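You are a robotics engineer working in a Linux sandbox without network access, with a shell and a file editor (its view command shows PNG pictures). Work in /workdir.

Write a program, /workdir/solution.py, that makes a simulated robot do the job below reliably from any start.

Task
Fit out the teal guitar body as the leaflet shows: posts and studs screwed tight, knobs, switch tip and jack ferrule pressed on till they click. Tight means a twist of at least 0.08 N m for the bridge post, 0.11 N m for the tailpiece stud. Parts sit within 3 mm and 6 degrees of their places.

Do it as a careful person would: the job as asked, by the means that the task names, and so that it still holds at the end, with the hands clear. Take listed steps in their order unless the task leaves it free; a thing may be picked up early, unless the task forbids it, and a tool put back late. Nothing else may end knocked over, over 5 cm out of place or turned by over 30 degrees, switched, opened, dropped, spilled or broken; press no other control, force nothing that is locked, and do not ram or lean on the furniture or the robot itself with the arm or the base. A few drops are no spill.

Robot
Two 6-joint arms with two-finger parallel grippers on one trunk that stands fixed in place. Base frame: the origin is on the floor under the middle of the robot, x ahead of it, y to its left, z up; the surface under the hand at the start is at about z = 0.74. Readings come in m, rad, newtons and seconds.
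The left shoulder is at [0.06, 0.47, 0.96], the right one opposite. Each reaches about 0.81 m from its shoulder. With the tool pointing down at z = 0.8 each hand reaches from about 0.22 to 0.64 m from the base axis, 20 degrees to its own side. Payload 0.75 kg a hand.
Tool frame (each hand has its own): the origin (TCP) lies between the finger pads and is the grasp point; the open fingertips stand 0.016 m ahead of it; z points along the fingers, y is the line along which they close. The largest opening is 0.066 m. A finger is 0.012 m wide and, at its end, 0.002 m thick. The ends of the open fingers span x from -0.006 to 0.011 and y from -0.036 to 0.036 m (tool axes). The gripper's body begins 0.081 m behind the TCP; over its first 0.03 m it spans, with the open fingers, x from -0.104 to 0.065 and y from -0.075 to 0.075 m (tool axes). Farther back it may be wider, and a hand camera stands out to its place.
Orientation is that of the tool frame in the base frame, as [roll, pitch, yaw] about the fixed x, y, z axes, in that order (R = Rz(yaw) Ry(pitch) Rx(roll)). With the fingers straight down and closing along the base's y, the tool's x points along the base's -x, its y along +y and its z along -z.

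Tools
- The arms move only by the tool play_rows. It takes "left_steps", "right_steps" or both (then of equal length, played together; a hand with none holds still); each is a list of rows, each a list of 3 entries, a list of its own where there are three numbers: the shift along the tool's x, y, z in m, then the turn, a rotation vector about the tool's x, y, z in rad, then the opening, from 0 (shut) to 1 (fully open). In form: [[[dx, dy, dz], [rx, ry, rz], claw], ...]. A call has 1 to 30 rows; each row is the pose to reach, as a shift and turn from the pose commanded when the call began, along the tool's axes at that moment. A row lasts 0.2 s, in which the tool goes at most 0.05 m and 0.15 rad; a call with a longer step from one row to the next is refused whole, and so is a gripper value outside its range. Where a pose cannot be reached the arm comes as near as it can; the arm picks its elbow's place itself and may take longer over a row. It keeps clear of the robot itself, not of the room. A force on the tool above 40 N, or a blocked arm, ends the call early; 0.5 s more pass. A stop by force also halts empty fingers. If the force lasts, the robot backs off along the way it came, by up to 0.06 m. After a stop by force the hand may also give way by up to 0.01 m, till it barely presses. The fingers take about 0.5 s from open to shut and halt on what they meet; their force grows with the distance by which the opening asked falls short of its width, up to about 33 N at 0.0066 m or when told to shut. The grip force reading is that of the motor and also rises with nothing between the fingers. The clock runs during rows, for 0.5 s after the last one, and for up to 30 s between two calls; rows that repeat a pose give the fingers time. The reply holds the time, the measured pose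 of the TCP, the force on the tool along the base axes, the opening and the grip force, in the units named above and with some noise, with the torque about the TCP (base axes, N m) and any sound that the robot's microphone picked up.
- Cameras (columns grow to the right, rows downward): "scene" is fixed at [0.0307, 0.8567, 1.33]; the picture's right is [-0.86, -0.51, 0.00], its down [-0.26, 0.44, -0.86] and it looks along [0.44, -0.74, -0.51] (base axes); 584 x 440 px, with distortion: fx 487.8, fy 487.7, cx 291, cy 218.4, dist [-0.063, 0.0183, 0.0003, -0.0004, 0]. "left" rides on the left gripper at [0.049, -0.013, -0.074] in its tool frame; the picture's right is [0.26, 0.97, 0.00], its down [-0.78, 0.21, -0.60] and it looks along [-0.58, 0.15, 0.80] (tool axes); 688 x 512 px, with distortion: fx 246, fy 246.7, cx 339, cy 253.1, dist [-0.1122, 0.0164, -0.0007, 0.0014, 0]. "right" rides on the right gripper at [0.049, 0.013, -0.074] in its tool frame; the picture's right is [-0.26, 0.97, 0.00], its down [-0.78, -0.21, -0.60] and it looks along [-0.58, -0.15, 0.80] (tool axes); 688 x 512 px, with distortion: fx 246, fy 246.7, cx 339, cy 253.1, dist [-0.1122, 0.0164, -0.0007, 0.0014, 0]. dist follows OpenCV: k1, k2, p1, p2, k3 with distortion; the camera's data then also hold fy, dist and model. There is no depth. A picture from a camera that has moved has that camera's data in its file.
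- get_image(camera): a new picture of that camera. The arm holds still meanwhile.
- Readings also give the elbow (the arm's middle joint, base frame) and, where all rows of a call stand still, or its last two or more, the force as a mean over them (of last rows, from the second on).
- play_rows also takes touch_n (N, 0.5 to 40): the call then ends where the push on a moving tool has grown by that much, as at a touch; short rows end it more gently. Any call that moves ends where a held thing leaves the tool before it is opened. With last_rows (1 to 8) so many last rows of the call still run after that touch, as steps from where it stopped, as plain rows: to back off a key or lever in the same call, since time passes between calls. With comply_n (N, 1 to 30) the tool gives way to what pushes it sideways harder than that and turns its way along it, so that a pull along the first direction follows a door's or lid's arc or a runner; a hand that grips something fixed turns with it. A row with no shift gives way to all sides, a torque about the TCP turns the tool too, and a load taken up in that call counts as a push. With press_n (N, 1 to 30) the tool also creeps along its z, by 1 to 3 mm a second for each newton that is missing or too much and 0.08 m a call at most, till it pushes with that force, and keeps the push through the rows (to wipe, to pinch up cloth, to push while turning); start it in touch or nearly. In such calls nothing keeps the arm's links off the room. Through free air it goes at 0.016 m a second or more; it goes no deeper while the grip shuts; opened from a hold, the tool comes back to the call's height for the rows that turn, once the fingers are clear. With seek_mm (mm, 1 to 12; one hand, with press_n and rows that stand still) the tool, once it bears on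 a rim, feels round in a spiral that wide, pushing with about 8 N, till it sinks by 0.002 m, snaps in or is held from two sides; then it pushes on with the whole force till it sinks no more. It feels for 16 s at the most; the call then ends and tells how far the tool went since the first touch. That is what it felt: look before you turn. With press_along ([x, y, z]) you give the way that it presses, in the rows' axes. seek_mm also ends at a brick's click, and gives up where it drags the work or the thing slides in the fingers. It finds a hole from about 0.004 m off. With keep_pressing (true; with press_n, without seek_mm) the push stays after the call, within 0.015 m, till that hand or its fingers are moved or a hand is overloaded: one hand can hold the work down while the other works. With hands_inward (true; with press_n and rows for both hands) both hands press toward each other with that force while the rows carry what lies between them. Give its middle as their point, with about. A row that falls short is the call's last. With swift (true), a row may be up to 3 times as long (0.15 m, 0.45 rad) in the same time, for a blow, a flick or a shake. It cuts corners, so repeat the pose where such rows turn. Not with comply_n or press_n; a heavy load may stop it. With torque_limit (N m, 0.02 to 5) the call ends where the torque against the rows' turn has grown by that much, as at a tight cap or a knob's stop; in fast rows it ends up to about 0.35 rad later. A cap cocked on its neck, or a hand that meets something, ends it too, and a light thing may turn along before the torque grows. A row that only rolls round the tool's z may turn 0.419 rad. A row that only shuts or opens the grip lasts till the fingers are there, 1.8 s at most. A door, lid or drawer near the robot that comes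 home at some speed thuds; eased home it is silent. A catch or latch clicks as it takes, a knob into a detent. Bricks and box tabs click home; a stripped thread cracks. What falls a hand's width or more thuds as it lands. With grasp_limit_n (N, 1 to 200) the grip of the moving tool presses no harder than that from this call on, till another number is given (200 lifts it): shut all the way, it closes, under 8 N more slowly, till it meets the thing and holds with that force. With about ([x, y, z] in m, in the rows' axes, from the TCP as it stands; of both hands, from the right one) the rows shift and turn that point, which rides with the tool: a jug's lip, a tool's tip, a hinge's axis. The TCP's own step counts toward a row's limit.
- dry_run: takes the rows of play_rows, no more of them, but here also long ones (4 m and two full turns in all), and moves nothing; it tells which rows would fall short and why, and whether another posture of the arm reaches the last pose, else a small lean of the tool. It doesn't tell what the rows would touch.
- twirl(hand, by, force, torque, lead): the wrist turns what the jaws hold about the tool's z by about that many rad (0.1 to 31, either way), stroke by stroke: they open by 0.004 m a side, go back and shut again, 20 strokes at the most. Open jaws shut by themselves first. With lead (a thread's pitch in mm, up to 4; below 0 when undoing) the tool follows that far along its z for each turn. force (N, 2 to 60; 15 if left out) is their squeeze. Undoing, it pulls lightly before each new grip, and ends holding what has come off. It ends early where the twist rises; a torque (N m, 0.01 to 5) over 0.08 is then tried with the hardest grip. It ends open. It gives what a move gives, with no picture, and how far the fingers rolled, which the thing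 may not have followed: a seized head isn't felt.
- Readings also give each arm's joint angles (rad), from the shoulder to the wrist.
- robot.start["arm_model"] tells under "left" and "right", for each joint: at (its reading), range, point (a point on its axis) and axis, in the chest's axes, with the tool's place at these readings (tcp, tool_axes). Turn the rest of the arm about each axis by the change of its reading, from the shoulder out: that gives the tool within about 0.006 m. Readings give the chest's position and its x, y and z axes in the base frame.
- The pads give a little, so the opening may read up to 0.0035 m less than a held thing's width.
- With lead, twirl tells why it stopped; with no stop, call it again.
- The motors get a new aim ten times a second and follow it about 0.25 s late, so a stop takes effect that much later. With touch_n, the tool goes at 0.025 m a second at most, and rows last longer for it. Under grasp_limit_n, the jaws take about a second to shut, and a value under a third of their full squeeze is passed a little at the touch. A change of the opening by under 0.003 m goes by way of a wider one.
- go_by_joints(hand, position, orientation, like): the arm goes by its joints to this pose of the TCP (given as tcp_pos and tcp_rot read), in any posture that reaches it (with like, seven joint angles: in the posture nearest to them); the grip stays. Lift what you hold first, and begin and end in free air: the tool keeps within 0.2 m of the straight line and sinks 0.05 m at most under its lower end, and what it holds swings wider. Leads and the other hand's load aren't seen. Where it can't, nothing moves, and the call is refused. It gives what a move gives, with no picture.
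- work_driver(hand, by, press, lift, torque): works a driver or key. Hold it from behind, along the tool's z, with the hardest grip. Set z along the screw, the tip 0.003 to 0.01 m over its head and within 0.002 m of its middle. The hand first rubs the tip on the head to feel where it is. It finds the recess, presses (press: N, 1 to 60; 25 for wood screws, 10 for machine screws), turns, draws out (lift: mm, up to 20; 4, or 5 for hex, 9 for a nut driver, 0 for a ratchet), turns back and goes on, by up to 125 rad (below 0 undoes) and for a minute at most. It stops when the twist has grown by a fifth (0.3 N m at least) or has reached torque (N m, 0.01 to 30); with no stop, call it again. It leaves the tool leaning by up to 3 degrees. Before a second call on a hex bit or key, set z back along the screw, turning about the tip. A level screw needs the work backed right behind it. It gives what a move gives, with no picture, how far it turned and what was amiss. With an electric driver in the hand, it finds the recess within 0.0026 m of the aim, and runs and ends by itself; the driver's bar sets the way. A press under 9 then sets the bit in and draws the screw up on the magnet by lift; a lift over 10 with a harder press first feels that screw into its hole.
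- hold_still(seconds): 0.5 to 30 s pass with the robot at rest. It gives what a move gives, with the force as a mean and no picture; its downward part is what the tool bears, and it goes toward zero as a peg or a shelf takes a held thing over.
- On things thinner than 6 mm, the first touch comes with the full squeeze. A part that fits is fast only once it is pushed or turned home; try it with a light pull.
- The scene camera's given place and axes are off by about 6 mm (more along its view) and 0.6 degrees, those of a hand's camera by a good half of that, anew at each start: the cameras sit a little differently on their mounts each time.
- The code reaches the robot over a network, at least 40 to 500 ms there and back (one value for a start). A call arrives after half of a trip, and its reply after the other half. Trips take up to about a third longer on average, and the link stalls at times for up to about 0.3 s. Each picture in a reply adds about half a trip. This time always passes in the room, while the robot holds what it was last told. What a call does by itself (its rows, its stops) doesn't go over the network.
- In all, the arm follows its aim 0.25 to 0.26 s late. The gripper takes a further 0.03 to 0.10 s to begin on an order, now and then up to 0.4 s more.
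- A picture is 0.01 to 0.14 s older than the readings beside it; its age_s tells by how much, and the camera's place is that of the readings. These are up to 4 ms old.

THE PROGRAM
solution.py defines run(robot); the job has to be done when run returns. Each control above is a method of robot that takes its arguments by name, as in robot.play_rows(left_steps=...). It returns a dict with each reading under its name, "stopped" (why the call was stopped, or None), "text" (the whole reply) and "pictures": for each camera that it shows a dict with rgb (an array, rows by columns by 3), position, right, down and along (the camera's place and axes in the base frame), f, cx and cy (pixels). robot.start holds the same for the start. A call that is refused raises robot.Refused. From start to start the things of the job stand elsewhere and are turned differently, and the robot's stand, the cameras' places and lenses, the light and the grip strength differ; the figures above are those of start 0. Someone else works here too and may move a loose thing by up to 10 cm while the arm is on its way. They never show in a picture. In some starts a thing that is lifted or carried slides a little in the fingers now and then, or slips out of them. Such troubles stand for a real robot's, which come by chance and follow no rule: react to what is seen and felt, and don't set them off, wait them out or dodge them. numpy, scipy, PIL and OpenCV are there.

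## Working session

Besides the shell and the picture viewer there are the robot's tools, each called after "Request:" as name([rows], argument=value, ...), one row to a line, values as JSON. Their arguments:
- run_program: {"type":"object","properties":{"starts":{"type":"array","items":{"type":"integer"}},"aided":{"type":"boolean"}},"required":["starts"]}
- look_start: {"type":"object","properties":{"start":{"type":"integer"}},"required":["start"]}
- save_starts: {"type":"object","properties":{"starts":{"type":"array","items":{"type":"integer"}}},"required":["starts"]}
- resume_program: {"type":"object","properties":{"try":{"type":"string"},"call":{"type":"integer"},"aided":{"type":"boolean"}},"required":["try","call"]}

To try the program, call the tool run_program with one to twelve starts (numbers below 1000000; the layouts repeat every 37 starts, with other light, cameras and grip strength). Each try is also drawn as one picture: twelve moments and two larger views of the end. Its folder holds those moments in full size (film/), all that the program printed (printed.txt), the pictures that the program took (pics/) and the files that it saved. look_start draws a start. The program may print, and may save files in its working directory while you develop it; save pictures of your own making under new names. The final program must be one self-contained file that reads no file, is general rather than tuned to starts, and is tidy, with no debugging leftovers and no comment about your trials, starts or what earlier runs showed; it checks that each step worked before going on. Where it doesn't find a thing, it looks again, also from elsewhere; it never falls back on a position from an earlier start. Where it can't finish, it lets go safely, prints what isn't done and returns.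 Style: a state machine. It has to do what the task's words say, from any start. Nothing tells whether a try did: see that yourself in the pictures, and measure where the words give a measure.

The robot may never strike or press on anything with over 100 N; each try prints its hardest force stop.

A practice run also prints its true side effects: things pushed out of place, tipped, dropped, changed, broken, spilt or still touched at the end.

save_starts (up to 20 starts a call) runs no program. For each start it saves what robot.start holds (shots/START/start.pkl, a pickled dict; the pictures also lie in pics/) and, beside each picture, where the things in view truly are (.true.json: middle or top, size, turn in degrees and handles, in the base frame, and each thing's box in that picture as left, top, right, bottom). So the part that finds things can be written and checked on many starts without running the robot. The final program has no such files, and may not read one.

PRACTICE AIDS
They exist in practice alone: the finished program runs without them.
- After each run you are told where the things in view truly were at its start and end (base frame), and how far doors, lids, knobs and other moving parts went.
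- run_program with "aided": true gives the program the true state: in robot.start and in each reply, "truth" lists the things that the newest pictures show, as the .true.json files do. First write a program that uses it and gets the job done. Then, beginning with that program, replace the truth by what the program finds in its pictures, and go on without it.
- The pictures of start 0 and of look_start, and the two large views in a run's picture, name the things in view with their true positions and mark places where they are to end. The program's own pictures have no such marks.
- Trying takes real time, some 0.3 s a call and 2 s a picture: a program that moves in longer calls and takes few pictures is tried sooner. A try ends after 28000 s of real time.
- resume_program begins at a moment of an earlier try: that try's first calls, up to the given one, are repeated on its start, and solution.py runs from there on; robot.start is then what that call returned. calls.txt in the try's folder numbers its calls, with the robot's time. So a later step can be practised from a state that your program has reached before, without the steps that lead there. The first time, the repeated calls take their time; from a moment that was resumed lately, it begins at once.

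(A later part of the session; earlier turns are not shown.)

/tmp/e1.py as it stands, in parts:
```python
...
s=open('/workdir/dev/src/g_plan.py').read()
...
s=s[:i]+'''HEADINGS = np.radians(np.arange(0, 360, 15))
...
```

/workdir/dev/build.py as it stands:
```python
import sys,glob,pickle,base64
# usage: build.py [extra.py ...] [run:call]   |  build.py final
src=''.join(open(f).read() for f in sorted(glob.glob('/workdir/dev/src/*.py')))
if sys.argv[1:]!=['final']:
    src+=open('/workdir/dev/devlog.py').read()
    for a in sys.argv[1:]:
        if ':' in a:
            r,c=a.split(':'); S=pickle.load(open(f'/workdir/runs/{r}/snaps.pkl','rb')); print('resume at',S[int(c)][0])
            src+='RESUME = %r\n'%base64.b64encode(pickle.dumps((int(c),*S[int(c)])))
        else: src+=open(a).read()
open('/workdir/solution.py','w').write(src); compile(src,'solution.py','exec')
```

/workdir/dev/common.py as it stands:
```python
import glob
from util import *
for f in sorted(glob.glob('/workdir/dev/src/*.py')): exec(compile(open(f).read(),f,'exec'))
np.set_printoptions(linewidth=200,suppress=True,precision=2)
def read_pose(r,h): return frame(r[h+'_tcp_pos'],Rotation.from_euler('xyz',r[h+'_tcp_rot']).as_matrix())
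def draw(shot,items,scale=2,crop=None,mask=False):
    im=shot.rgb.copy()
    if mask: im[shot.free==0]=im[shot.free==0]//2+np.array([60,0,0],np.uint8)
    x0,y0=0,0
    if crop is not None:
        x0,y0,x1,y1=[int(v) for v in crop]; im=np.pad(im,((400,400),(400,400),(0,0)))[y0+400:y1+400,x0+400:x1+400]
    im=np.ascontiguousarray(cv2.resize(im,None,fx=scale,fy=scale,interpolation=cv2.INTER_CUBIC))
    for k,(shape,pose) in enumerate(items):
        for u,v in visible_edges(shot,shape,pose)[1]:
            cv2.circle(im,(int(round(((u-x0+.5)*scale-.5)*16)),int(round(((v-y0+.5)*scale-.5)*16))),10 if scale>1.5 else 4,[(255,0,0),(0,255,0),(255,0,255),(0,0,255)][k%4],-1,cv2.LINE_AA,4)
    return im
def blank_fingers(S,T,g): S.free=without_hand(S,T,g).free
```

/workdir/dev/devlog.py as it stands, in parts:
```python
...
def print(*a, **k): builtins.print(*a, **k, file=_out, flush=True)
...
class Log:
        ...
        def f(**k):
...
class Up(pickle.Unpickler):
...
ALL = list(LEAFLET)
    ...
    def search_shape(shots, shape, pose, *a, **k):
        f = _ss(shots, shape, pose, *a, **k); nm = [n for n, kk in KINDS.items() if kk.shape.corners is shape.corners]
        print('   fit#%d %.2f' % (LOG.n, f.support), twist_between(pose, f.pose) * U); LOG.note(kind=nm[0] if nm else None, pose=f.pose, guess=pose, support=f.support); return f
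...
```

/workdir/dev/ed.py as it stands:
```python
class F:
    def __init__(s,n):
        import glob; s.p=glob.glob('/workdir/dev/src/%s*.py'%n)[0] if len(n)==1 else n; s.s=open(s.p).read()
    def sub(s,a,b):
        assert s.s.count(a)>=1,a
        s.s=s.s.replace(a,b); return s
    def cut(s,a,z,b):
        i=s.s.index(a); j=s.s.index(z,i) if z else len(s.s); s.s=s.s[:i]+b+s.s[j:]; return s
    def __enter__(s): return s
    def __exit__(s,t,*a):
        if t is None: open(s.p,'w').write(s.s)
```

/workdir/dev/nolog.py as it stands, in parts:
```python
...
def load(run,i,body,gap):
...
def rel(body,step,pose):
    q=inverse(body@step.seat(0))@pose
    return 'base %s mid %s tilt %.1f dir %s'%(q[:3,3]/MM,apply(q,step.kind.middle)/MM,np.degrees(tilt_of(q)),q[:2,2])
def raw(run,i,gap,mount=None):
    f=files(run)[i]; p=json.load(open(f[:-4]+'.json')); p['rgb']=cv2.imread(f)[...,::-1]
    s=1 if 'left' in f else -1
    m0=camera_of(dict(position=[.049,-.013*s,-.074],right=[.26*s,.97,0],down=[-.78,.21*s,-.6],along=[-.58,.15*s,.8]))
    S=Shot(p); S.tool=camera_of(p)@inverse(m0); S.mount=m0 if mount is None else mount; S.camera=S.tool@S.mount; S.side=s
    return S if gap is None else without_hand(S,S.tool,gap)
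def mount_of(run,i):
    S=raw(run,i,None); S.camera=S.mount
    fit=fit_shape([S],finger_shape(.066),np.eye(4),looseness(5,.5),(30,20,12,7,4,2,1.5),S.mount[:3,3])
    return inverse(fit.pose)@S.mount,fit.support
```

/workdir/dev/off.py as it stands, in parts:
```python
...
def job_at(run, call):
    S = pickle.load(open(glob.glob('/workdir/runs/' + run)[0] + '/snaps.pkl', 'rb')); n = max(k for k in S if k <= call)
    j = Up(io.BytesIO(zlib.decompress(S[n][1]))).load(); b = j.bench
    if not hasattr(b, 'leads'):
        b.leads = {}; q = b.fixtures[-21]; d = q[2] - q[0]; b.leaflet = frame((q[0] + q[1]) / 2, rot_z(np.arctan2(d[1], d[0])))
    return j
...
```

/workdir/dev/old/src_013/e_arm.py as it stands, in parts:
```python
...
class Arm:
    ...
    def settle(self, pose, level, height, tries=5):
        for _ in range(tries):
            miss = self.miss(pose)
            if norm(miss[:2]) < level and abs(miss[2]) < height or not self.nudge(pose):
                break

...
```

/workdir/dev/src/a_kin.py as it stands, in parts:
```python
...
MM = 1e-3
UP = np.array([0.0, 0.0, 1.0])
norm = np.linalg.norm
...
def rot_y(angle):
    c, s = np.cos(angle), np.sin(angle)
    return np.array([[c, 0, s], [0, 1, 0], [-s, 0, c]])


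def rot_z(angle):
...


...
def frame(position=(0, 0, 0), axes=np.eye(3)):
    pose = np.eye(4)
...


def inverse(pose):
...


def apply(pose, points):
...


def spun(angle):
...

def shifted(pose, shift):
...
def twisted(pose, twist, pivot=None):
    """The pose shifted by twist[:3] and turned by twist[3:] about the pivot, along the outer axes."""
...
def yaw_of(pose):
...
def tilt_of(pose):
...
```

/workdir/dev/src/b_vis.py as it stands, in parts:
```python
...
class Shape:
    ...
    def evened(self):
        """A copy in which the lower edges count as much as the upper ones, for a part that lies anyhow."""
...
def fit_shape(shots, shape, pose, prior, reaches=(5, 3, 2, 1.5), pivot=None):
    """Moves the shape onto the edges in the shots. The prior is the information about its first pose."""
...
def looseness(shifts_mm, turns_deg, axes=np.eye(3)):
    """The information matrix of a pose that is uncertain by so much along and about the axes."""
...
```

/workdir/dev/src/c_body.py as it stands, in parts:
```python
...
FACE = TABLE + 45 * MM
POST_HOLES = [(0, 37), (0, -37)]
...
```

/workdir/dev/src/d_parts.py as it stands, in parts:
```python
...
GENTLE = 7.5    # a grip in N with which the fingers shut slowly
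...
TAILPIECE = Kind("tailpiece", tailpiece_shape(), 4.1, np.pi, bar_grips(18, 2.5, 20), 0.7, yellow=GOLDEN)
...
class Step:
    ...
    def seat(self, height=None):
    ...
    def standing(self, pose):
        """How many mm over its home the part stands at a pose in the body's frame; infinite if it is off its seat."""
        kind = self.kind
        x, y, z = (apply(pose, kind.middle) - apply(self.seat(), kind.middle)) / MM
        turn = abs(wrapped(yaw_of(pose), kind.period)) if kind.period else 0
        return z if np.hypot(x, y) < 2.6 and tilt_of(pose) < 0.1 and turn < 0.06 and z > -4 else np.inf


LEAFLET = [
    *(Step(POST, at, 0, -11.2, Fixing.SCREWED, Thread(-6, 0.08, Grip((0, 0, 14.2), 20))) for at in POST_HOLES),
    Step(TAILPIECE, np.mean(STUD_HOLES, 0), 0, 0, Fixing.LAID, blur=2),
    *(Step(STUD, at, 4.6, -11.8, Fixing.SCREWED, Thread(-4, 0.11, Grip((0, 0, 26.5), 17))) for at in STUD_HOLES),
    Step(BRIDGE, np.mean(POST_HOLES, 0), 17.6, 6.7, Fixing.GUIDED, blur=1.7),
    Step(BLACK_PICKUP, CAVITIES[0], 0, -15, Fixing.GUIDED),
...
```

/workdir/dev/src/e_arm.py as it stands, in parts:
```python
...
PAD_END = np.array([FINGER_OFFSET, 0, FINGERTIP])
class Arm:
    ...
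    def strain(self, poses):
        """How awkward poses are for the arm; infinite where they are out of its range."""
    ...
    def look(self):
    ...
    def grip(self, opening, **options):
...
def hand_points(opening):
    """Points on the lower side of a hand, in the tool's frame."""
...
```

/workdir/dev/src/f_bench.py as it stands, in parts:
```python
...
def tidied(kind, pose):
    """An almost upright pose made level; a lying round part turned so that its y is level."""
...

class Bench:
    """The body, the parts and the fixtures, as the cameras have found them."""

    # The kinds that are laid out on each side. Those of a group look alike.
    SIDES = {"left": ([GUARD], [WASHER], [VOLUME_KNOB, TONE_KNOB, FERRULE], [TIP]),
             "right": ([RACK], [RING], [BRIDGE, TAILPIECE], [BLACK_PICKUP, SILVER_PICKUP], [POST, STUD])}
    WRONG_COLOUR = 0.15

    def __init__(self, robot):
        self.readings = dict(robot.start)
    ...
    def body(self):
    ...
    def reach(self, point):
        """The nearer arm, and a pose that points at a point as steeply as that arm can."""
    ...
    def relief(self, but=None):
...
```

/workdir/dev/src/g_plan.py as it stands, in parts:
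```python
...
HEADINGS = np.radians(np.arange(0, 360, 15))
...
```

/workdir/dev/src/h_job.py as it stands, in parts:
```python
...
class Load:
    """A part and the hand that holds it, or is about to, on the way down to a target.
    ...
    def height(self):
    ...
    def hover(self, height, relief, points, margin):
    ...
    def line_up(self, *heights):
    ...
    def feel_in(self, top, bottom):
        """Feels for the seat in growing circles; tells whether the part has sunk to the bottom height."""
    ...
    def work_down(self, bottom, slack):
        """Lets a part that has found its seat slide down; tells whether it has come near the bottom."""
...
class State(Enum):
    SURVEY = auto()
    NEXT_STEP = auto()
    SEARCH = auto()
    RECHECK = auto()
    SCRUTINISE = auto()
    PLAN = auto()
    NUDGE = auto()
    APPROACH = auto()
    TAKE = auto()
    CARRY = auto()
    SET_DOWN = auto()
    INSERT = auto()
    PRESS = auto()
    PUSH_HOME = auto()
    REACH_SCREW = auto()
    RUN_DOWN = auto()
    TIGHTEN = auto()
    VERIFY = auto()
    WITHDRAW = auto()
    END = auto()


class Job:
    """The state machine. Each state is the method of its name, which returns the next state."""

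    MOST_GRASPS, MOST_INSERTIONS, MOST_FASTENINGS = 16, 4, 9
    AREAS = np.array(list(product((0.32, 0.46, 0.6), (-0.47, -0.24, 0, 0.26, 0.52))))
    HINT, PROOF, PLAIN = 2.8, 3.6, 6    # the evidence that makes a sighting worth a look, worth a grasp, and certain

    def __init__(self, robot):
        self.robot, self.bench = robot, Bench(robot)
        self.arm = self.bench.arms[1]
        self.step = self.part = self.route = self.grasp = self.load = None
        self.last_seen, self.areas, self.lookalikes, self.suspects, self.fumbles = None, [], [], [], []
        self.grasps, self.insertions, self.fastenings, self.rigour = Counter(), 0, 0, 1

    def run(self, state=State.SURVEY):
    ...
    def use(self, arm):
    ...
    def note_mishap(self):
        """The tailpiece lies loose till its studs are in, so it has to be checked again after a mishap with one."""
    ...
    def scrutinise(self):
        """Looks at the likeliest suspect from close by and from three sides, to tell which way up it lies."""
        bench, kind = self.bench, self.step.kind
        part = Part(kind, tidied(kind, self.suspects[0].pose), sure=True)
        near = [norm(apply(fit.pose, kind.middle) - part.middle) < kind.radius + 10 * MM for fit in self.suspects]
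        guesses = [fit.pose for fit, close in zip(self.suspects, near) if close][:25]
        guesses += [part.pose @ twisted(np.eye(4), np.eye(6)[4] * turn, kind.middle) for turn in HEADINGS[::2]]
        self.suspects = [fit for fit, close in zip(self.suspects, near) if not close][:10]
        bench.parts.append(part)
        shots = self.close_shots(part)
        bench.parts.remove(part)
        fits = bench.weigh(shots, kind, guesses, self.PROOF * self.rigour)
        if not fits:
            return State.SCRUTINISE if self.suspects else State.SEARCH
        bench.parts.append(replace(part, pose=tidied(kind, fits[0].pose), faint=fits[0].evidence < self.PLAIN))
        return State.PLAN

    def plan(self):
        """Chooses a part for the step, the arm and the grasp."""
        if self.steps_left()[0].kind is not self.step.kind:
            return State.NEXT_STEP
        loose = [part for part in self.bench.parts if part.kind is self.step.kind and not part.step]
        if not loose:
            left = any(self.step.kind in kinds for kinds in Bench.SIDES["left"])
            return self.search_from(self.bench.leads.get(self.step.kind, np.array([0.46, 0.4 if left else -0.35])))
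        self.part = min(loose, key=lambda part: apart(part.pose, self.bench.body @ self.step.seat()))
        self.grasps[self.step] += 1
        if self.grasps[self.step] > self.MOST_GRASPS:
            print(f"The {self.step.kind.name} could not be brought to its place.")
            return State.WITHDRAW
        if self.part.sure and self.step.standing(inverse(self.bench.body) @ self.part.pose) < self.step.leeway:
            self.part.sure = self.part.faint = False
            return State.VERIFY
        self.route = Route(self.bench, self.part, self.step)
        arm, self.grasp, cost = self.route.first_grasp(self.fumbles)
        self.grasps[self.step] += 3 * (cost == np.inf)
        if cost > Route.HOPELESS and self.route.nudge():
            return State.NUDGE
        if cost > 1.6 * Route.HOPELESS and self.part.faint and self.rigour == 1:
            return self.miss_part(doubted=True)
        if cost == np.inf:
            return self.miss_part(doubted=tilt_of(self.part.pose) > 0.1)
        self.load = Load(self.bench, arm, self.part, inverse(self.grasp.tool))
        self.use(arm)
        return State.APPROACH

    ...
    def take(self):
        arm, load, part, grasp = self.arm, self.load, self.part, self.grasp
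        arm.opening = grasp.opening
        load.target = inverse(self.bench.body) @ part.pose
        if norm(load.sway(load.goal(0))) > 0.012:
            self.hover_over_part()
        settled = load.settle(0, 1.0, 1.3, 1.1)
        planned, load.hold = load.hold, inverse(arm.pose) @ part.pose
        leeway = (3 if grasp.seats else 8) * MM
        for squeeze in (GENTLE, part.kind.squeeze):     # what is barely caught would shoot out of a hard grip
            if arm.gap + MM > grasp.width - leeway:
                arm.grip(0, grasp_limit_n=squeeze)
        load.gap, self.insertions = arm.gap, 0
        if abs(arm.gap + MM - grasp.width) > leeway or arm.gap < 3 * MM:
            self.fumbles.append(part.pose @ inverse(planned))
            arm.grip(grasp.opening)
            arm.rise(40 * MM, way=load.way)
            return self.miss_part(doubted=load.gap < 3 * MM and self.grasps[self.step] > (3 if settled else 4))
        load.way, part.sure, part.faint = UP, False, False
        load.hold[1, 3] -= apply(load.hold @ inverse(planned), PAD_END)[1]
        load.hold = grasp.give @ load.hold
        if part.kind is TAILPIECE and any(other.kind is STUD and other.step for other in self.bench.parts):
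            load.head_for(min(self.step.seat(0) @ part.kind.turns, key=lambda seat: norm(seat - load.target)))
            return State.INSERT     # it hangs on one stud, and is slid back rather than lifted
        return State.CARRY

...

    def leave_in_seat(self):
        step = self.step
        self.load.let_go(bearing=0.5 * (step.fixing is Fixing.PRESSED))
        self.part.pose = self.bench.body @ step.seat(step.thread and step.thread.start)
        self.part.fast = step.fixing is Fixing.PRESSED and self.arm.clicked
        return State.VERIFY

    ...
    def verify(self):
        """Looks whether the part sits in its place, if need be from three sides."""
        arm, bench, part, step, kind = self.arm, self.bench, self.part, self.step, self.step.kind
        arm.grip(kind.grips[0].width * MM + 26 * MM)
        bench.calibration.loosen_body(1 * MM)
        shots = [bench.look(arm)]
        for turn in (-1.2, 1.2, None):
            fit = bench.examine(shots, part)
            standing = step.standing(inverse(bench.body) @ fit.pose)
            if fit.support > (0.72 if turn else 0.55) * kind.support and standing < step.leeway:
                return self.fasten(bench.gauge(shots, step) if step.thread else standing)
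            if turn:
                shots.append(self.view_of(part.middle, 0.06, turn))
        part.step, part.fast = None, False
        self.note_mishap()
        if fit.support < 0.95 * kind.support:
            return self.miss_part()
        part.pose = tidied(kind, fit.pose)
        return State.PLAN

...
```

```bash
cd /workdir/dev; grep -n "def spun" -A3 src/a_kin.py; grep -n "GENTLE" src/*.py | head -3; grep -n "def grip" -A10 src/e_arm.py; cat > e94.py <<'E'
from ed import *
with F('d') as f:
    f.sub('''        return z if np.hypot(x, y) < 2.6 and tilt_of(pose) < 0.1 and turn < 0.06 and z > -4 else np.inf
''','''        return z if np.hypot(x, y) < 2.6 and tilt_of(pose) < 0.1 and turn < 0.06 and z > -4 else np.inf

    def cocked(self, pose):
        """Whether a screw stands on the rim of its bushing at a pose in the body's frame."""
        x, y, z = (pose - self.seat(0))[:3, 3] / MM
        return bool(self.thread) and np.hypot(x, y) < 6 and z < 2.5 and tilt_of(pose) < 0.55
''')
with F('f') as f:
    f.sub('''class Bench:
''','''def levelled(shots, kind, fit):
    """The rounded tailpiece looks much the same when it is rolled a little, so a level fit is preferred."""
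    if kind is not TAILPIECE or not 0.1 < tilt_of(fit.pose) < 0.6:
        return fit
    pose = frame(apply(fit.pose, kind.middle) - kind.middle, rot_z(yaw_of(fit.pose)))
    level = search_shape(shots, kind.shape.evened(), pose, looseness(1.5, (0.3, 0.3, 1)), 1, 8)
    return level if level.support > 0.85 * fit.support else fit


class Bench:
''')
with F('h') as f:
    f.sub('''    PRESS = auto()
''','''    STRAIGHTEN = auto()
    PRESS = auto()
''')
    f.sub('''        bench.parts.append(replace(part, pose=tidied(kind, fits[0].pose), faint=fits[0].evidence < self.PLAIN))
''','''        pose = tidied(kind, levelled(shots, kind, fits[0]).pose)
        bench.parts.append(replace(part, pose=pose, faint=fits[0].evidence < self.PLAIN))
''')
    f.sub('''        if self.part.sure and self.step.standing(inverse(self.bench.body) @ self.part.pose) < self.step.leeway:
            self.part.sure = self.part.faint = False
            return State.VERIFY
''','''        on_body = inverse(self.bench.body) @ self.part.pose
        if self.part.sure and self.step.standing(on_body) < self.step.leeway:
            self.part.sure = self.part.faint = False
            return State.VERIFY
        if self.step.cocked(on_body) and self.straightenings < self.MOST_STRAIGHTENINGS:
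            return State.STRAIGHTEN
''')
    f.sub('''    MOST_GRASPS, MOST_INSERTIONS, MOST_FASTENINGS = 16, 4, 9
''','''    MOST_GRASPS, MOST_INSERTIONS, MOST_STRAIGHTENINGS, MOST_FASTENINGS = 16, 4, 3, 9
''')
    f.sub('''        self.grasps, self.insertions, self.fastenings, self.rigour = Counter(), 0, 0, 1
''','''        self.grasps, self.insertions, self.straightenings, self.fastenings, self.rigour = Counter(), 0, 0, 0, 1
''')
    f.sub('''        load.gap, self.insertions = arm.gap, 0
''','''        load.gap, self.insertions, self.straightenings = arm.gap, 0, 0
''')
    f.sub('''    def leave_in_seat(self):
''','''    def straighten(self):
        """Shuts the fingers along the way that a cocked screw leans, which centres it, and works it in."""
        bench, step, kind = self.bench, self.step, self.step.kind
        seat, self.straightenings = bench.body @ step.seat(0), self.straightenings + 1
        arm, tool = bench.reach(apply(seat, np.array(kind.grips[0].point) * MM))
        tools = np.array([tool @ spun(roll) for roll in HEADINGS]) @ frame(-PAD_END)
        ends = (apply(self.part.pose, np.outer((0, kind.height), UP)) - seat[:3, 3])[:, :2] / MM
        tool = tools[np.argmin(arm.strain(tools) + norm(tools[:, :2, 0] @ ends.T, axis=1) ** 2)]
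        self.use(arm)
        self.load = load = Load(bench, arm, self.part, inverse(tool) @ seat)
        load.target, arm.opening, arm.clicked = step.seat(0), 46 * MM, False
        load.hover(25, bench.relief(), hand_points(arm.opening), 12 * MM)
        bench.look(arm)
        load.settle(0, 1.0, 1.3, 1.1)
        load.hold[2, 3] += load.height() * MM
        for squeeze in (GENTLE, kind.squeeze):
            arm.grip(0, grasp_limit_n=squeeze)
        load.work_down(step.thread.start, 1.1)
        return self.leave_in_seat()

    def leave_in_seat(self):
''')
    f.sub('''        part.step, part.fast = None, False
        self.note_mishap()
''','''        part.step, part.fast = None, False
        if fit.support < 0.95 * kind.support or not step.cocked(inverse(bench.body) @ fit.pose):
            self.note_mishap()
''')
E
PYTHONPATH=. python3 e94.py; awk 'length>120{print FILENAME": "FNR": "length}' src/*.py; cat cap.py; cat devlog.py | head -80; ls ../shots | tr '\n' ' '; cat s.py
```

```text
65:def spun(angle):
66-    return frame(axes=rot_z(angle))
67-
68-
src/d_parts.py:164:GENTLE = 7.5    # a grip in N with which the fingers shut slowly
src/d_parts.py:176:              shelf=TABLE + 16 * MM, squeeze=GENTLE)
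src/h_job.py:506:        for squeeze in (GENTLE, part.kind.squeeze):     # what is barely caught would shoot out of a hard grip
149:    def grip(self, opening, **options):
150-        self.opening = float(np.clip(opening, 0, FULL_GAP))
151-        return self.play([self.command], **options)
152-
153-    def roll(self, angle, axis, opening, pace, **options):
154-        """Sets the fingers and turns them about a line through the wrist; tells why it stopped early, if it did."""
155-        def turned(by):
156-            return twisted(np.eye(4), np.r_[0, 0, 0, by * axis], -self.linkage.HAND * UP)
157-        before, self.opening = self.joints()[5], opening
158-        turns = np.linspace(0, angle, min(30, int(abs(angle) / pace) + 2))
159-        rows = [[turned(by)[:3, 3].round(7).tolist(), (by * axis).tolist(), opening / FULL_GAP] for by in turns]
_se = Job.search
Job.search = lambda s: State.WITHDRAW if LOG.last['time'] > 2900 else _se(s)


# ---- development hooks
import pickle, time, traceback, builtins, io, base64, zlib
np.set_printoptions(linewidth=200, suppress=True, precision=1)
_out = open('out.txt', 'w')
def print(*a, **k): builtins.print(*a, **k, file=_out, flush=True)
U = np.array([1e3] * 3 + [57.3] * 3)
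KINDS = {k.name: k for gs in Bench.SIDES.values() for ks in gs for k in ks}
RESUME = None
class Log:
    def __init__(s, robot): s.r = robot; s.L = []; s.Refused = robot.Refused; s.start = robot.start; s.last = robot.start; s.tag = ''; s.npic = 0; s.n0 = 0; s.snaps = {}
    @property
    def n(s): return s.n0 + len(s.L)
    def __getattr__(s, n):
        def f(**k):
            t = time.time(); r = getattr(s.r, n)(**k)
            rr = dict(r, pictures={a: {c: d for c, d in b.items() if c != 'rgb'} for a, b in r.get('pictures', {}).items()})
            s.L.append(dict(name=n, n=s.n + 1, args=k, reply=rr, wall=time.time() - t, tag=s.tag, before={a: b for a, b in s.last.items() if a not in ('pictures', 'text', 'arm_model', 'truth')}, notes=[]))
            if 'left_tcp_pos' in r: s.last = r
            else: s.npic += 1
            extra = [l for l in r['text'].split('\n') if not l.startswith(('left_', 'right_', 'chest', 'time', 'left joints allow', 'right joints allow', 'stops so far')) and l.strip() and n != 'get_image' and 'truth' not in l]
            if extra: print('   !#%d %s:' % (s.n, n), ' / '.join(extra)[:500].replace('; the commanded pose is now the measured one', ';M'))
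            return r
        return f
    def note(s, **k):
        if s.L: s.L[-1]['notes'].append(k)
    def save(s): pickle.dump(s.L, open('log.pkl', 'wb')); pickle.dump(s.snaps, open('snaps.pkl', 'wb'))
class Pk(pickle.Pickler):
    def persistent_id(s, o):
        if isinstance(o, Kind): return ('k', o.name)
        if isinstance(o, Step): return ('s', ALL.index(o))
        if isinstance(o, Log): return ('r', 0)
        if isinstance(o, Route): return ('n', 0)
        if isinstance(o, type) and globals().get(o.__name__) is o and o.__module__ == Job.__module__: return ('c', o.__name__)
class Up(pickle.Unpickler):
    def persistent_load(s, p): return {'k': lambda v: KINDS[v], 's': lambda v: ALL[v], 'r': lambda v: LOG, 'n': lambda v: None, 'c': lambda v: globals()[v]}[p[0]](p[1])
ALL = list(LEAFLET)
def snap(job):
    job.bench.readings.pop('pictures', None); job.bench.readings.pop('truth', None); b = io.BytesIO(); Pk(b).dump(job); return zlib.compress(b.getvalue())
def wrap(cls, name, after):
    f = getattr(cls, name)
    def g(self, *a, **k):
        r = f(self, *a, **k); after(self, r, *a, **k); return r
    setattr(cls, name, g)
def wrap_state(st):
    f = getattr(Job, st.name.lower())
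    def g(self):
        global JOB
        JOB = self
        LOG.snaps.setdefault(LOG.n, (st.name, snap(self))); LOG.tag = st.name
        if st.name != 'NEXT_STEP': print(' %s #%d t%.0f' % (st.name, LOG.n, LOG.last['time']))
        r = f(self)
        if st.name == 'NEXT_STEP' and r.name in ('PLAN', 'REACH_SCREW'): print('STEP', ALL.index(self.step), self.step.kind.name, '#%d t%.0f' % (LOG.n, LOG.last['time'])); LOG.save()
        if st.name == 'SURVEY': print('  body', self.bench.calibration.state[:4] * U[:4])
        return r
    setattr(Job, st.name.lower(), g)
def lean(T): return np.degrees(np.arccos(np.clip(-T[2, 2], -1, 1)))
def hooks():
    global search_shape
    for st in State:
        if st.name != 'END': wrap_state(st)
    wrap(Bench, 'look', lambda s, r, arm, **k: LOG.note(camera=r.camera, T=arm.pose, gap=arm.gap, body=s.body, parts=[(p.kind.name, p.pose, bool(p.step)) for p in s.parts]))
    _learn = Calibration.learn
    def learn(s, arm, read, seen, info):
        d = (s.body() @ inverse(seen) - s.true_pose(arm, read))[:3, 3] / MM; _learn(s, arm, read, seen, info); print('   cal#%d' % LOG.n, d)
    Calibration.learn = learn
    _ss = search_shape
    def search_shape(shots, shape, pose, *a, **k):
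        f = _ss(shots, shape, pose, *a, **k); nm = [n for n, kk in KINDS.items() if kk.shape.corners is shape.corners]
        print('   fit#%d %.2f' % (LOG.n, f.support), twist_between(pose, f.pose) * U); LOG.note(kind=nm[0] if nm else None, pose=f.pose, guess=pose, support=f.support); return f
    wrap(Bench, 'gather', lambda s, r, shots, patch, kinds: [print('   missing', kind.name) for kind in kinds if s.missing(kind)])
    def weighed(s, r, shots, kind, guesses, ev):
        D = []
        for f in r:
            if all(norm(apply(f.pose, kind.middle) - apply(g.pose, kind.middle)) > .01 or f.pose[:3, 2] @ g.pose[:3, 2] < .9 for g in D): D.append(f)
        print('   weigh#%d' % LOG.n, ' '.join('e%.0f/%.2f(%d,%d,%d)t%d' % (f.evidence, f.support, *(apply(f.pose, kind.middle) / MM), np.degrees(tilt_of(f.pose))) for f in D[:3]), truth(JOB, r and apply(r[0].pose, kind.middle)[:2].tolist()))
        if r: LOG.note(kind=kind.name, pose=r[0].pose, support=r[0].support)
    wrap(Bench, 'weigh', weighed)
    wrap(Route, 'first_grasp', lambda s, r, fu: print('   plan', r[0].name, 'cost %.1f gcost %.1f lean %.0f seats %d' % (r[2], r[1].cost, lean(r[1].tool), r[1].seats), apply(r[1].tool, PAD_END) / MM, 'places', len(s.stages), 'width %.0f' % (r[1].width / MM)))
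0 1 10 11 2 3 4 5 6 7 8 9 # s.py run... : one line per step
import sys,re,glob
for run in sys.argv[1:]:
  for d in sorted(glob.glob('/workdir/runs/'+run+'*')):
    print('==',d.split('/')[-1]); line='survey'; st=''; ang=0; nstir=0
    def flush():
        global ang,nstir,line
        if nstir>3: line+='(stir%d)'%nstir
        nstir=0
    for l in open(d+'/out.txt'):
        w=l.split()
        if not w: continue
        if w[0]=='STEP': flush(); print(line); line='%s %s'%(w[1],w[-2]); ang=0; st=''
        elif l.startswith(' ') and not l.startswith('  ') and w[0].isupper():
            flush(); prev=st; st=w[0]
            c={'PLAN':'','APPROACH':'','TAKE':'','CARRY':'','SET_DOWN':' D','INSERT':' I','PRESS':'p','PUSH_HOME':' PUSH','REACH_SCREW':' R','RUN_DOWN':'','TIGHTEN':' T','VERIFY':' V','SEARCH':' S'+w[1],'SURVEY':'','SCRUTINISE':' SC','RECHECK':' RC','NUDGE':' NUDGE','WITHDRAW':' W'}.get(st,' '+st)
            if st=='TIGHTEN' and prev=='RUN_DOWN': line+=' %.1f'%ang
            line+=c
        elif w[0]=='plan': line+=' %s%s'%(w[1][0].upper(),w[7])+('(c%s)'%w[3] if float(w[3])>12 else '')
        elif w[0]=='dest': line+='>' if w[1]=='1' else ('f' if ' 78' in l.split(']')[0][-8:] else 't')+(w[w.index('tilt')+1] if w[w.index('tilt')+1]!='0' else '')
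        elif w[0]=='inspect' and w[1]=='False': line+='?'
        elif w[0].startswith('stir'): nstir+=1
        elif w[0].startswith('settled') and w[1]=='False': line+='~'
        elif w[0].startswith('roll#') and float(w[1])<0:
            ang-=float(w[1])
            if st=='TIGHTEN': line+='%.2f'%-float(w[1])
        elif w[0].startswith('fit#') and (st=='VERIFY' or st=='APPROACH' and float(w[1])<.5): line+=('%s,' if st=='VERIFY' else '(f%s)')%w[1][2:]
        elif w[0].startswith('cal#') and st!='SURVEY':
            v=[abs(float(x)) for x in re.findall(r'-?[\d.]+',l.split('[')[1])]
            if max(v)>1.6: line+='(cal%.1f)'%max(v)
        elif w[0]=='see' and st=='SURVEY' and 'tip' in l and ' 0 ' in l: line+=' tip '+' '.join(w[5:7])
        elif w[0]=='inject': line+=' @@'
        elif w[0]=='missing': line+=' -'+w[-1]
        elif w[0].startswith('weigh') and st=='SCRUTINISE': line+=':'+(re.sub(r'\(.*\)','',w[1]) if len(w)>1 else 'no')+(('=t'+w[w.index('tilt')+1]) if 'tilt' in w else '')
        elif w[0]=='body': line+=' '+' '.join(w)
        elif w[0].startswith('!#'):
            if 'torque grew' in l: line+='!'
            elif 'snap' in l and 'stopped' not in l: line+='*'
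            elif 'left the tool' in l: line+=' {SLIP%s}'%w[0][1:]
            elif 'passed its limit' in l: line+=' {F%s%s}'%(w[w.index('at')+1],w[0][1:])
            else: line+=' {'+l.strip()[1:110].replace('play_rows: ','').replace('stopped in row','row')+'}'
        elif not l.startswith(' ') and not l.startswith('Not done'): line+=' | '+l.strip()[:150]
    print(line)
```

```bash
cd /workdir/dev; P=$(python3 -c "import json;print(json.load(open('../runs/038_start200/pics/000_left.json'))['position'])"); cat > y29.py <<E

_left = Job.steps_left
Job.steps_left = lambda s: [x for x in _left(s) if ALL.index(x) in (2, 3, 4)]
Job.reach_screw = lambda s: State.WITHDRAW
_in = Job.insert
DONE = []
def insert(self):
    p = np.array(LOG.start['pictures']['left']['position'])
    if not self.step.thread or self.step in DONE or norm(p - $P) < 0.002 and ALL.index(self.step) == 3: return _in(self)
    DONE.append(self.step); load, step = self.load, self.step
    a = np.random.default_rng(int(abs(p).sum() * 1e4) + len(DONE)).uniform(0, 6.28) if len(DONE) > 1 else -1.57
    print('   inject', a); LOG.tag = 'INSERT'
    load.line_up(step.entry + 5, step.entry + 2); load.feel_in(step.entry, step.entry - 1.8)
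    load.target = shifted(load.target, np.array([np.cos(a), np.sin(a), 0]) * 3 * MM)
    load.line_up(2, 1.5, 0.7, 0.2)
    return self.leave_in_seat()
Job.insert = insert
_pl = Job.plan
Job.plan = lambda s: State.WITHDRAW if LOG.last['time'] > 620 else _pl(s)
_se = Job.search
Job.search = lambda s: State.WITHDRAW if LOG.last['time'] > 560 else _se(s)
E
cat > t33.py <<'E'
from nolog import *
run='038_start200'; b=frame((0,0,FACE),rot_z(-np.pi/2)); b[:2,3]=np.array([.462,.179])-apply(b,np.r_[np.mean(POST_HOLES,0),0]*MM)[:2]
M=mount_of(run,0)[0]; C=pickle.load(open('/tmp/cams.pkl','rb')); S=[]
for i in (59,60,61): s=raw(run,i,.066,M); s.camera=C[i]; S.append(s)
g=b@LEAFLET[2].seat()@twisted(np.eye(4),np.eye(6)[4]*-.5,TAILPIECE.middle)
f=fit_shape(S,TAILPIECE.shape.evened(),g,looseness((4,4,6),10),(8,5,3,2,1.5),apply(g,TAILPIECE.middle)); h=levelled(S,TAILPIECE,f)
for x in (f,h): print(x.support,rel(b,LEAFLET[2],x.pose),LEAFLET[2].standing(inverse(b)@x.pose))
E
python3 t33.py; cat > t34.py <<'E'
from off import *
for run,call in (('037_start51',80),('037_start164',90)):
  j=job_at(run,call); bench=j.bench
  for k in (3,4):
    for a in (0,.8,1.57,2.4):
        step=LEAFLET[k]; kind=step.kind; seat=bench.body@step.seat(0); pose=seat@spun(a)@frame((-2.5*MM,0,-MM),rot_y(.33))
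        arm, tool = bench.reach(apply(seat, np.array(kind.grips[0].point) * MM))
        tools = np.array([tool @ spun(roll) for roll in HEADINGS]) @ frame(-PAD_END)
        ends = (apply(pose, np.outer((0, kind.height), UP)) - seat[:3, 3])[:, :2] / MM
        c=arm.strain(tools) + norm(tools[:, :2, 0] @ ends.T, axis=1) ** 2; t=tools[np.argmin(c)]
        print(run,k,a,step.cocked(inverse(bench.body)@pose),arm.name,'%.1f'%c.min(),t[:2,0]@ends.T,t[:2,1]@ends.T,t[2,:2])
E
python3 t34.py; python3 build.py y29.py
```

```text
0.5016875690215529 base [ 0.22 -1.49 -0.75] mid [-1.12 -1.28  4.83] tilt 13.6 dir [-0.23  0.04] inf
0.5029093721439126 base [-0.51 -1.26 -0.31] mid [-0.49 -1.22  5.44] tilt 0.5 dir [0.   0.01] -0.31409809522218046
037_start51 3 0 True left 0.5 [ 0.04 -0.11] [-2.47  7.4 ] [0.14 0.14]
037_start51 3 0.8 True left 0.5 [ 0.03 -0.08] [ 2.45 -7.33] [ 0.  -0.2]
037_start51 3 1.57 True left 0.5 [ 0.01 -0.03] [ 2.48 -7.41] [ 0.14 -0.14]
037_start51 3 2.4 True left 0.7 [-0.1   0.29] [-2.5   7.47] [-0.2 -0. ]
037_start51 4 0 True left 0.1 [-0.01  0.04] [ 2.5  -7.48] [0. 0.]
037_start51 4 0.8 True left 0.2 [-0.02  0.07] [-2.5   7.48] [0. 0.]
037_start51 4 1.57 True left 0.1 [ 0.01 -0.04] [-2.5   7.48] [0. 0.]
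037_start51 4 2.4 True left 0.2 [-0.1   0.29] [-2.5   7.47] [0. 0.]
037_start164 3 0 True left 0.5 [ 0.01 -0.02] [-2.48  7.41] [0.14 0.14]
037_start164 3 0.8 True left 0.5 [-0.05  0.16] [-2.45  7.33] [0.  0.2]
037_start164 3 1.57 True left 0.5 [ 0.04 -0.12] [ 2.48 -7.41] [ 0.14 -0.14]
037_start164 3 2.4 True left 0.7 [-0.12  0.37] [-2.5   7.47] [-0.2  0. ]
037_start164 4 0 True left 0.1 [ 0.02 -0.05] [ 2.5  -7.48] [0. 0.]
037_start164 4 0.8 True left 0.2 [-0.05  0.16] [-2.5   7.48] [0. 0.]
037_start164 4 1.57 True left 0.1 [-0.01  0.04] [-2.5   7.48] [0. 0.]
037_start164 4 2.4 True left 0.2 [-0.13  0.38] [-2.5   7.47] [0. 0.]
```

Request:
run_program(starts=[200,51,34,604], aided=true)

```text
start 200: the program ran to its end; ended at 576 s after 300 calls; force stops 0; side effects: none; picture: runs/039_start200/film.png
truly, at the start (base frame, m): neck pickup middle [0.328, -0.149, 0.752], turned -53.0 degrees; pickup ring middle [0.437, -0.149, 0.744], turned -70.0 degrees; bridge pickup middle [0.43, -0.332, 0.752], turned -74.0 degrees; pickup ring middle [0.478, -0.258, 0.744], turned -80.0 degrees; guitar bridge middle [0.532, -0.352, 0.746], turned 179.0 degrees; tailpiece middle [0.339, -0.246, 0.746], turned -103.0 degrees; white pickguard middle [0.573, 0.475, 0.758], turned -90.0 degrees; switch washer middle [0.498, 0.53, 0.757], turned -90.0 degrees; bridge post middle [0.346, -0.31, 0.754], turned -83.0 degrees; tailpiece stud middle [0.346, -0.37, 0.755], turned 112.0 degrees; bridge post middle [0.515, -0.181, 0.754], turned 141.0 degrees; tailpiece stud middle [0.484, -0.429, 0.755], turned -13.0 degrees; volume knob middle [0.372, 0.383, 0.747], turned 61.0 degrees; volume knob middle [0.304, 0.437, 0.747], turned 91.0 degrees; tone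 knob middle [0.375, 0.431, 0.747], turned 2.0 degrees; tone knob middle [0.366, 0.499, 0.747], turned 30.0 degrees
truly, at the end (base frame, m): neck pickup middle [0.328, -0.149, 0.752], turned -53.0 degrees; pickup ring middle [0.437, -0.149, 0.744], turned -70.0 degrees; bridge pickup middle [0.43, -0.332, 0.752], turned -74.0 degrees; pickup ring middle [0.478, -0.258, 0.744], turned -80.0 degrees; guitar bridge middle [0.532, -0.352, 0.746], turned 179.0 degrees; tailpiece middle [0.542, 0.248, 0.79], turned -73.0 degrees; white pickguard middle [0.573, 0.475, 0.758], turned -90.0 degrees; switch washer middle [0.498, 0.53, 0.757], turned -90.0 degrees; bridge post middle [0.346, -0.31, 0.754], turned -83.0 degrees; tailpiece stud middle [0.527, 0.226, 0.799], turned -55.0 degrees; bridge post middle [0.515, -0.181, 0.754], turned 141.0 degrees; tailpiece stud middle [0.484, -0.429, 0.755], turned -13.0 degrees; volume knob middle [0.372, 0.383, 0.747], turned 61.0 degrees; volume knob middle [0.304, 0.437, 0.747], turned 91.0 degrees; tone knob middle [0.375, 0.431, 0.747], turned 2.0 degrees; tone knob middle [0.366, 0.499, 0.747], turned 30.0 degrees
calls 300 pics 59 sim 576 wall 664 cpu 254 mem 292 left [2, 3, 4]

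start 51: the program ran to its end; ended at 287 s after 161 calls; force stops 0; side effects: none; picture: runs/039_start51/film.png
truly, at the start (base frame, m): neck pickup middle [0.283, -0.388, 0.752], turned -173.0 degrees; pickup ring middle [0.493, -0.418, 0.744], turned -147.0 degrees; bridge pickup middle [0.382, -0.335, 0.752], turned 97.0 degrees; pickup ring middle [0.689, -0.533, 0.744], turned 156.0 degrees; guitar bridge middle [0.734, -0.334, 0.746], turned 55.0 degrees; tailpiece middle [0.483, -0.58, 0.746], turned -142.0 degrees; white pickguard middle [0.572, 0.251, 0.758], turned -95.0 degrees; switch washer middle [0.502, 0.314, 0.757], turned -95.0 degrees; bridge post middle [0.387, -0.459, 0.754], turned -127.0 degrees; tailpiece stud middle [0.697, -0.398, 0.755], turned -158.0 degrees; bridge post middle [0.344, -0.523, 0.754], turned -9.0 degrees; tailpiece stud middle [0.556, -0.529, 0.755], turned -7.0 degrees; volume knob middle [0.409, 0.243, 0.747], turned -119.0 degrees; volume knob middle [0.654, 0.186, 0.747], turned -177.0 degrees; tone knob middle [0.295, 0.281, 0.747], turned 13.0 degrees; tone knob middle [0.32, 0.426, 0.747], turned -47.0 degrees
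truly, at the end (base frame, m): neck pickup middle [0.283, -0.388, 0.752], turned -173.0 degrees; pickup ring middle [0.493, -0.418, 0.744], turned -147.0 degrees; bridge pickup middle [0.382, -0.335, 0.752], turned 97.0 degrees; pickup ring middle [0.689, -0.533, 0.744], turned 156.0 degrees; guitar bridge middle [0.734, -0.334, 0.746], turned 55.0 degrees; tailpiece middle [0.46, 0.024, 0.79], turned 90.0 degrees; white pickguard middle [0.572, 0.251, 0.758], turned -95.0 degrees; switch washer middle [0.502, 0.314, 0.757], turned -95.0 degrees; bridge post middle [0.387, -0.459, 0.754], turned -127.0 degrees; tailpiece stud middle [0.501, 0.024, 0.796], turned -130.0 degrees; bridge post middle [0.344, -0.523, 0.754], turned -9.0 degrees; tailpiece stud middle [0.419, 0.024, 0.796], turned 0.0 degrees; volume knob middle [0.409, 0.243, 0.747], turned -119.0 degrees; volume knob middle [0.654, 0.186, 0.747], turned -177.0 degrees; tone knob middle [0.295, 0.281, 0.747], turned 13.0 degrees; tone knob middle [0.32, 0.426, 0.747], turned -47.0 degrees
calls 161 pics 30 sim 287 wall 366 cpu 105 mem 292 left [3, 4]

start 34: the program ran to its end; ended at 629 s after 317 calls; force stops 0; side effects: none; picture: runs/039_start34/film.png
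truly, at the start (base frame, m): neck pickup middle [0.325, -0.245, 0.752], turned 86.0 degrees; pickup ring middle [0.451, -0.239, 0.744], turned -93.0 degrees; bridge pickup middle [0.371, -0.352, 0.752], turned 79.0 degrees; pickup ring middle [0.727, -0.407, 0.744], turned 47.0 degrees; guitar bridge middle [0.559, -0.474, 0.746], turned 153.0 degrees; tailpiece middle [0.691, -0.284, 0.746], turned 59.0 degrees; white pickguard middle [0.546, 0.423, 0.758], turned -92.0 degrees; switch washer middle [0.472, 0.481, 0.757], turned -92.0 degrees; bridge post middle [0.362, -0.471, 0.754], turned 125.0 degrees; tailpiece stud middle [0.305, -0.311, 0.755], turned -20.0 degrees; bridge post middle [0.39, -0.411, 0.754], turned -59.0 degrees; tailpiece stud middle [0.663, -0.266, 0.76], turned -81.0 degrees; volume knob middle [0.356, 0.337, 0.747], turned -37.0 degrees; volume knob middle [0.455, 0.291, 0.747], turned 45.0 degrees; tone knob middle [0.65, 0.268, 0.747], turned 10.0 degrees; tone knob middle [0.409, 0.424, 0.747], turned 85.0 degrees
truly, at the end (base frame, m): neck pickup middle [0.325, -0.245, 0.752], turned 86.0 degrees; pickup ring middle [0.451, -0.239, 0.744], turned -93.0 degrees; bridge pickup middle [0.371, -0.352, 0.752], turned 79.0 degrees; pickup ring middle [0.727, -0.407, 0.744], turned 47.0 degrees; guitar bridge middle [0.559, -0.474, 0.746], turned 153.0 degrees; tailpiece middle [0.464, 0.126, 0.79], turned -90.0 degrees; white pickguard middle [0.546, 0.423, 0.758], turned -92.0 degrees; switch washer middle [0.472, 0.481, 0.757], turned -92.0 degrees; bridge post middle [0.362, -0.471, 0.754], turned 125.0 degrees; tailpiece stud middle [0.424, 0.122, 0.796], turned -11.0 degrees; bridge post middle [0.39, -0.411, 0.754], turned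 -59.0 degrees; tailpiece stud middle [0.504, 0.126, 0.796], turned -135.0 degrees; volume knob middle [0.356, 0.337, 0.747], turned -37.0 degrees; volume knob middle [0.455, 0.291, 0.747], turned 45.0 degrees; tone knob middle [0.65, 0.268, 0.747], turned 10.0 degrees; tone knob middle [0.409, 0.424, 0.747], turned 85.0 degrees
calls 317 pics 65 sim 629 wall 667 cpu 219 mem 289 left [3, 4]

start 604: the program ran to its end; ended at 635 s after 309 calls; force stops 0; side effects: none; picture: runs/039_start604/film.png
truly, at the start (base frame, m): neck pickup middle [0.295, -0.138, 0.752], turned -89.0 degrees; pickup ring middle [0.441, -0.21, 0.744], turned 93.0 degrees; bridge pickup middle [0.317, -0.274, 0.752], turned 130.0 degrees; pickup ring middle [0.548, -0.356, 0.744], turned -85.0 degrees; guitar bridge middle [0.235, -0.243, 0.746], turned -156.0 degrees; tailpiece middle [0.434, -0.313, 0.746], turned -86.0 degrees; white pickguard middle [0.552, 0.487, 0.758], turned -90.0 degrees; switch washer middle [0.477, 0.542, 0.757], turned -90.0 degrees; bridge post middle [0.391, -0.429, 0.754], turned 44.0 degrees; tailpiece stud middle [0.429, -0.148, 0.755], turned 35.0 degrees; bridge post middle [0.462, -0.271, 0.754], turned 128.0 degrees; tailpiece stud middle [0.364, -0.154, 0.755], turned -98.0 degrees; volume knob middle [0.337, 0.439, 0.747], turned 172.0 degrees; volume knob middle [0.247, 0.42, 0.747], turned 44.0 degrees; tone knob middle [0.366, 0.632, 0.747], turned 95.0 degrees; tone knob middle [0.341, 0.496, 0.747], turned -74.0 degrees
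truly, at the end (base frame, m): neck pickup middle [0.295, -0.138, 0.752], turned -89.0 degrees; pickup ring middle [0.441, -0.21, 0.744], turned 93.0 degrees; bridge pickup middle [0.317, -0.274, 0.752], turned 130.0 degrees; pickup ring middle [0.548, -0.356, 0.744], turned -85.0 degrees; guitar bridge middle [0.235, -0.243, 0.746], turned -156.0 degrees; tailpiece middle [0.413, 0.226, 0.79], turned 90.0 degrees; white pickguard middle [0.552, 0.487, 0.758], turned -90.0 degrees; switch washer middle [0.477, 0.542, 0.757], turned -90.0 degrees; bridge post middle [0.391, -0.429, 0.754], turned 44.0 degrees; tailpiece stud middle [0.344, -0.008, 0.793], turned -53.0 degrees; bridge post middle [0.462, -0.271, 0.754], turned 128.0 degrees; tailpiece stud middle [0.364, -0.154, 0.755], turned -98.0 degrees; volume knob middle [0.337, 0.439, 0.747], turned 172.0 degrees; volume knob middle [0.247, 0.42, 0.747], turned 44.0 degrees; tone knob middle [0.366, 0.632, 0.747], turned 95.0 degrees; tone knob middle [0.341, 0.496, 0.747], turned -74.0 degrees
calls 309 pics 65 sim 635 wall 707 cpu 261 mem 292 left [3, 4]
```

```bash
cd /workdir/dev; python3 s.py 039
```

```text
== 039_start200
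survey body [456.3 182.3 785. -89.7]
2 #46 R12f D L0> {SLIP#73} S#74 SC:e20/0.67t1=t0 L0> I V81,81,
3 #130 R0f D L0> I(stir6) V43,61,34,51,33,47, S#180 SC:e8/0.59t87=t92 S#210 SC:e12/0.49t11=t0 L0> I> I V78,78,
3 #271 L40(f38)>? I V24,39,23,30,29,32, S#299 W | calls 300 pics 59 sim 576 wall 664 cpu 254 mem 292 left [2, 3, 4]
== 039_start34
survey body [464.1 79.9 785. -89.8]
2 #46 R19fff D L0> I V83,83,
3 #90 R20(f06) S#94 SC:e11/0.69t87=t90 R44ff2 D L0> I @@ V50,63,34,64,30,81, STRAIGHTEN V83,84,
4 #185 R0ff D L4> I @@ V16,80,64,79,31,41, S#236 SC:e12/0.81t1=t0 S#266 SC:e11/0.48t15=t0 L0 I V57,61,
4 #315 W | calls 317 pics 65 sim 629 wall 667 cpu 219 mem 289 left [3, 4]
== 039_start51
survey -knob -tip body [456.7 -23.9 785. -90.2]
2 #46 R24> I> I V77,77,
3 #82 R24>? I @@ V(cal1.9)83,84,
4 #112 R12> I @@ V38,56,32,56,30,74, STRAIGHTEN V77,78,
3 #159 R W | calls 161 pics 30 sim 287 wall 366 cpu 105 mem 292 left [3, 4]
== 039_start604
survey -ferrule body [417.3 171.6 785. -90.8]
2 #46 R4f(cal2.2) D L0> I V79,80,
3 #80 R0ff D L0>> I @@ V29,61,28,36,23,38, S#132 SC:e11/0.70t87=t90 S#162 SC:e12/0.49t10=t0 L0> I V76,77,
3 #210 L48(c17.0)(f39)~f2 S#226 SC:e8/0.58t89=t90 S#256 SC:e13/0.52t11=t0 L0> I V75,76,
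3 #307 W | calls 309 pics 65 sim 635 wall 707 cpu 261 mem 292 left [3, 4]
```

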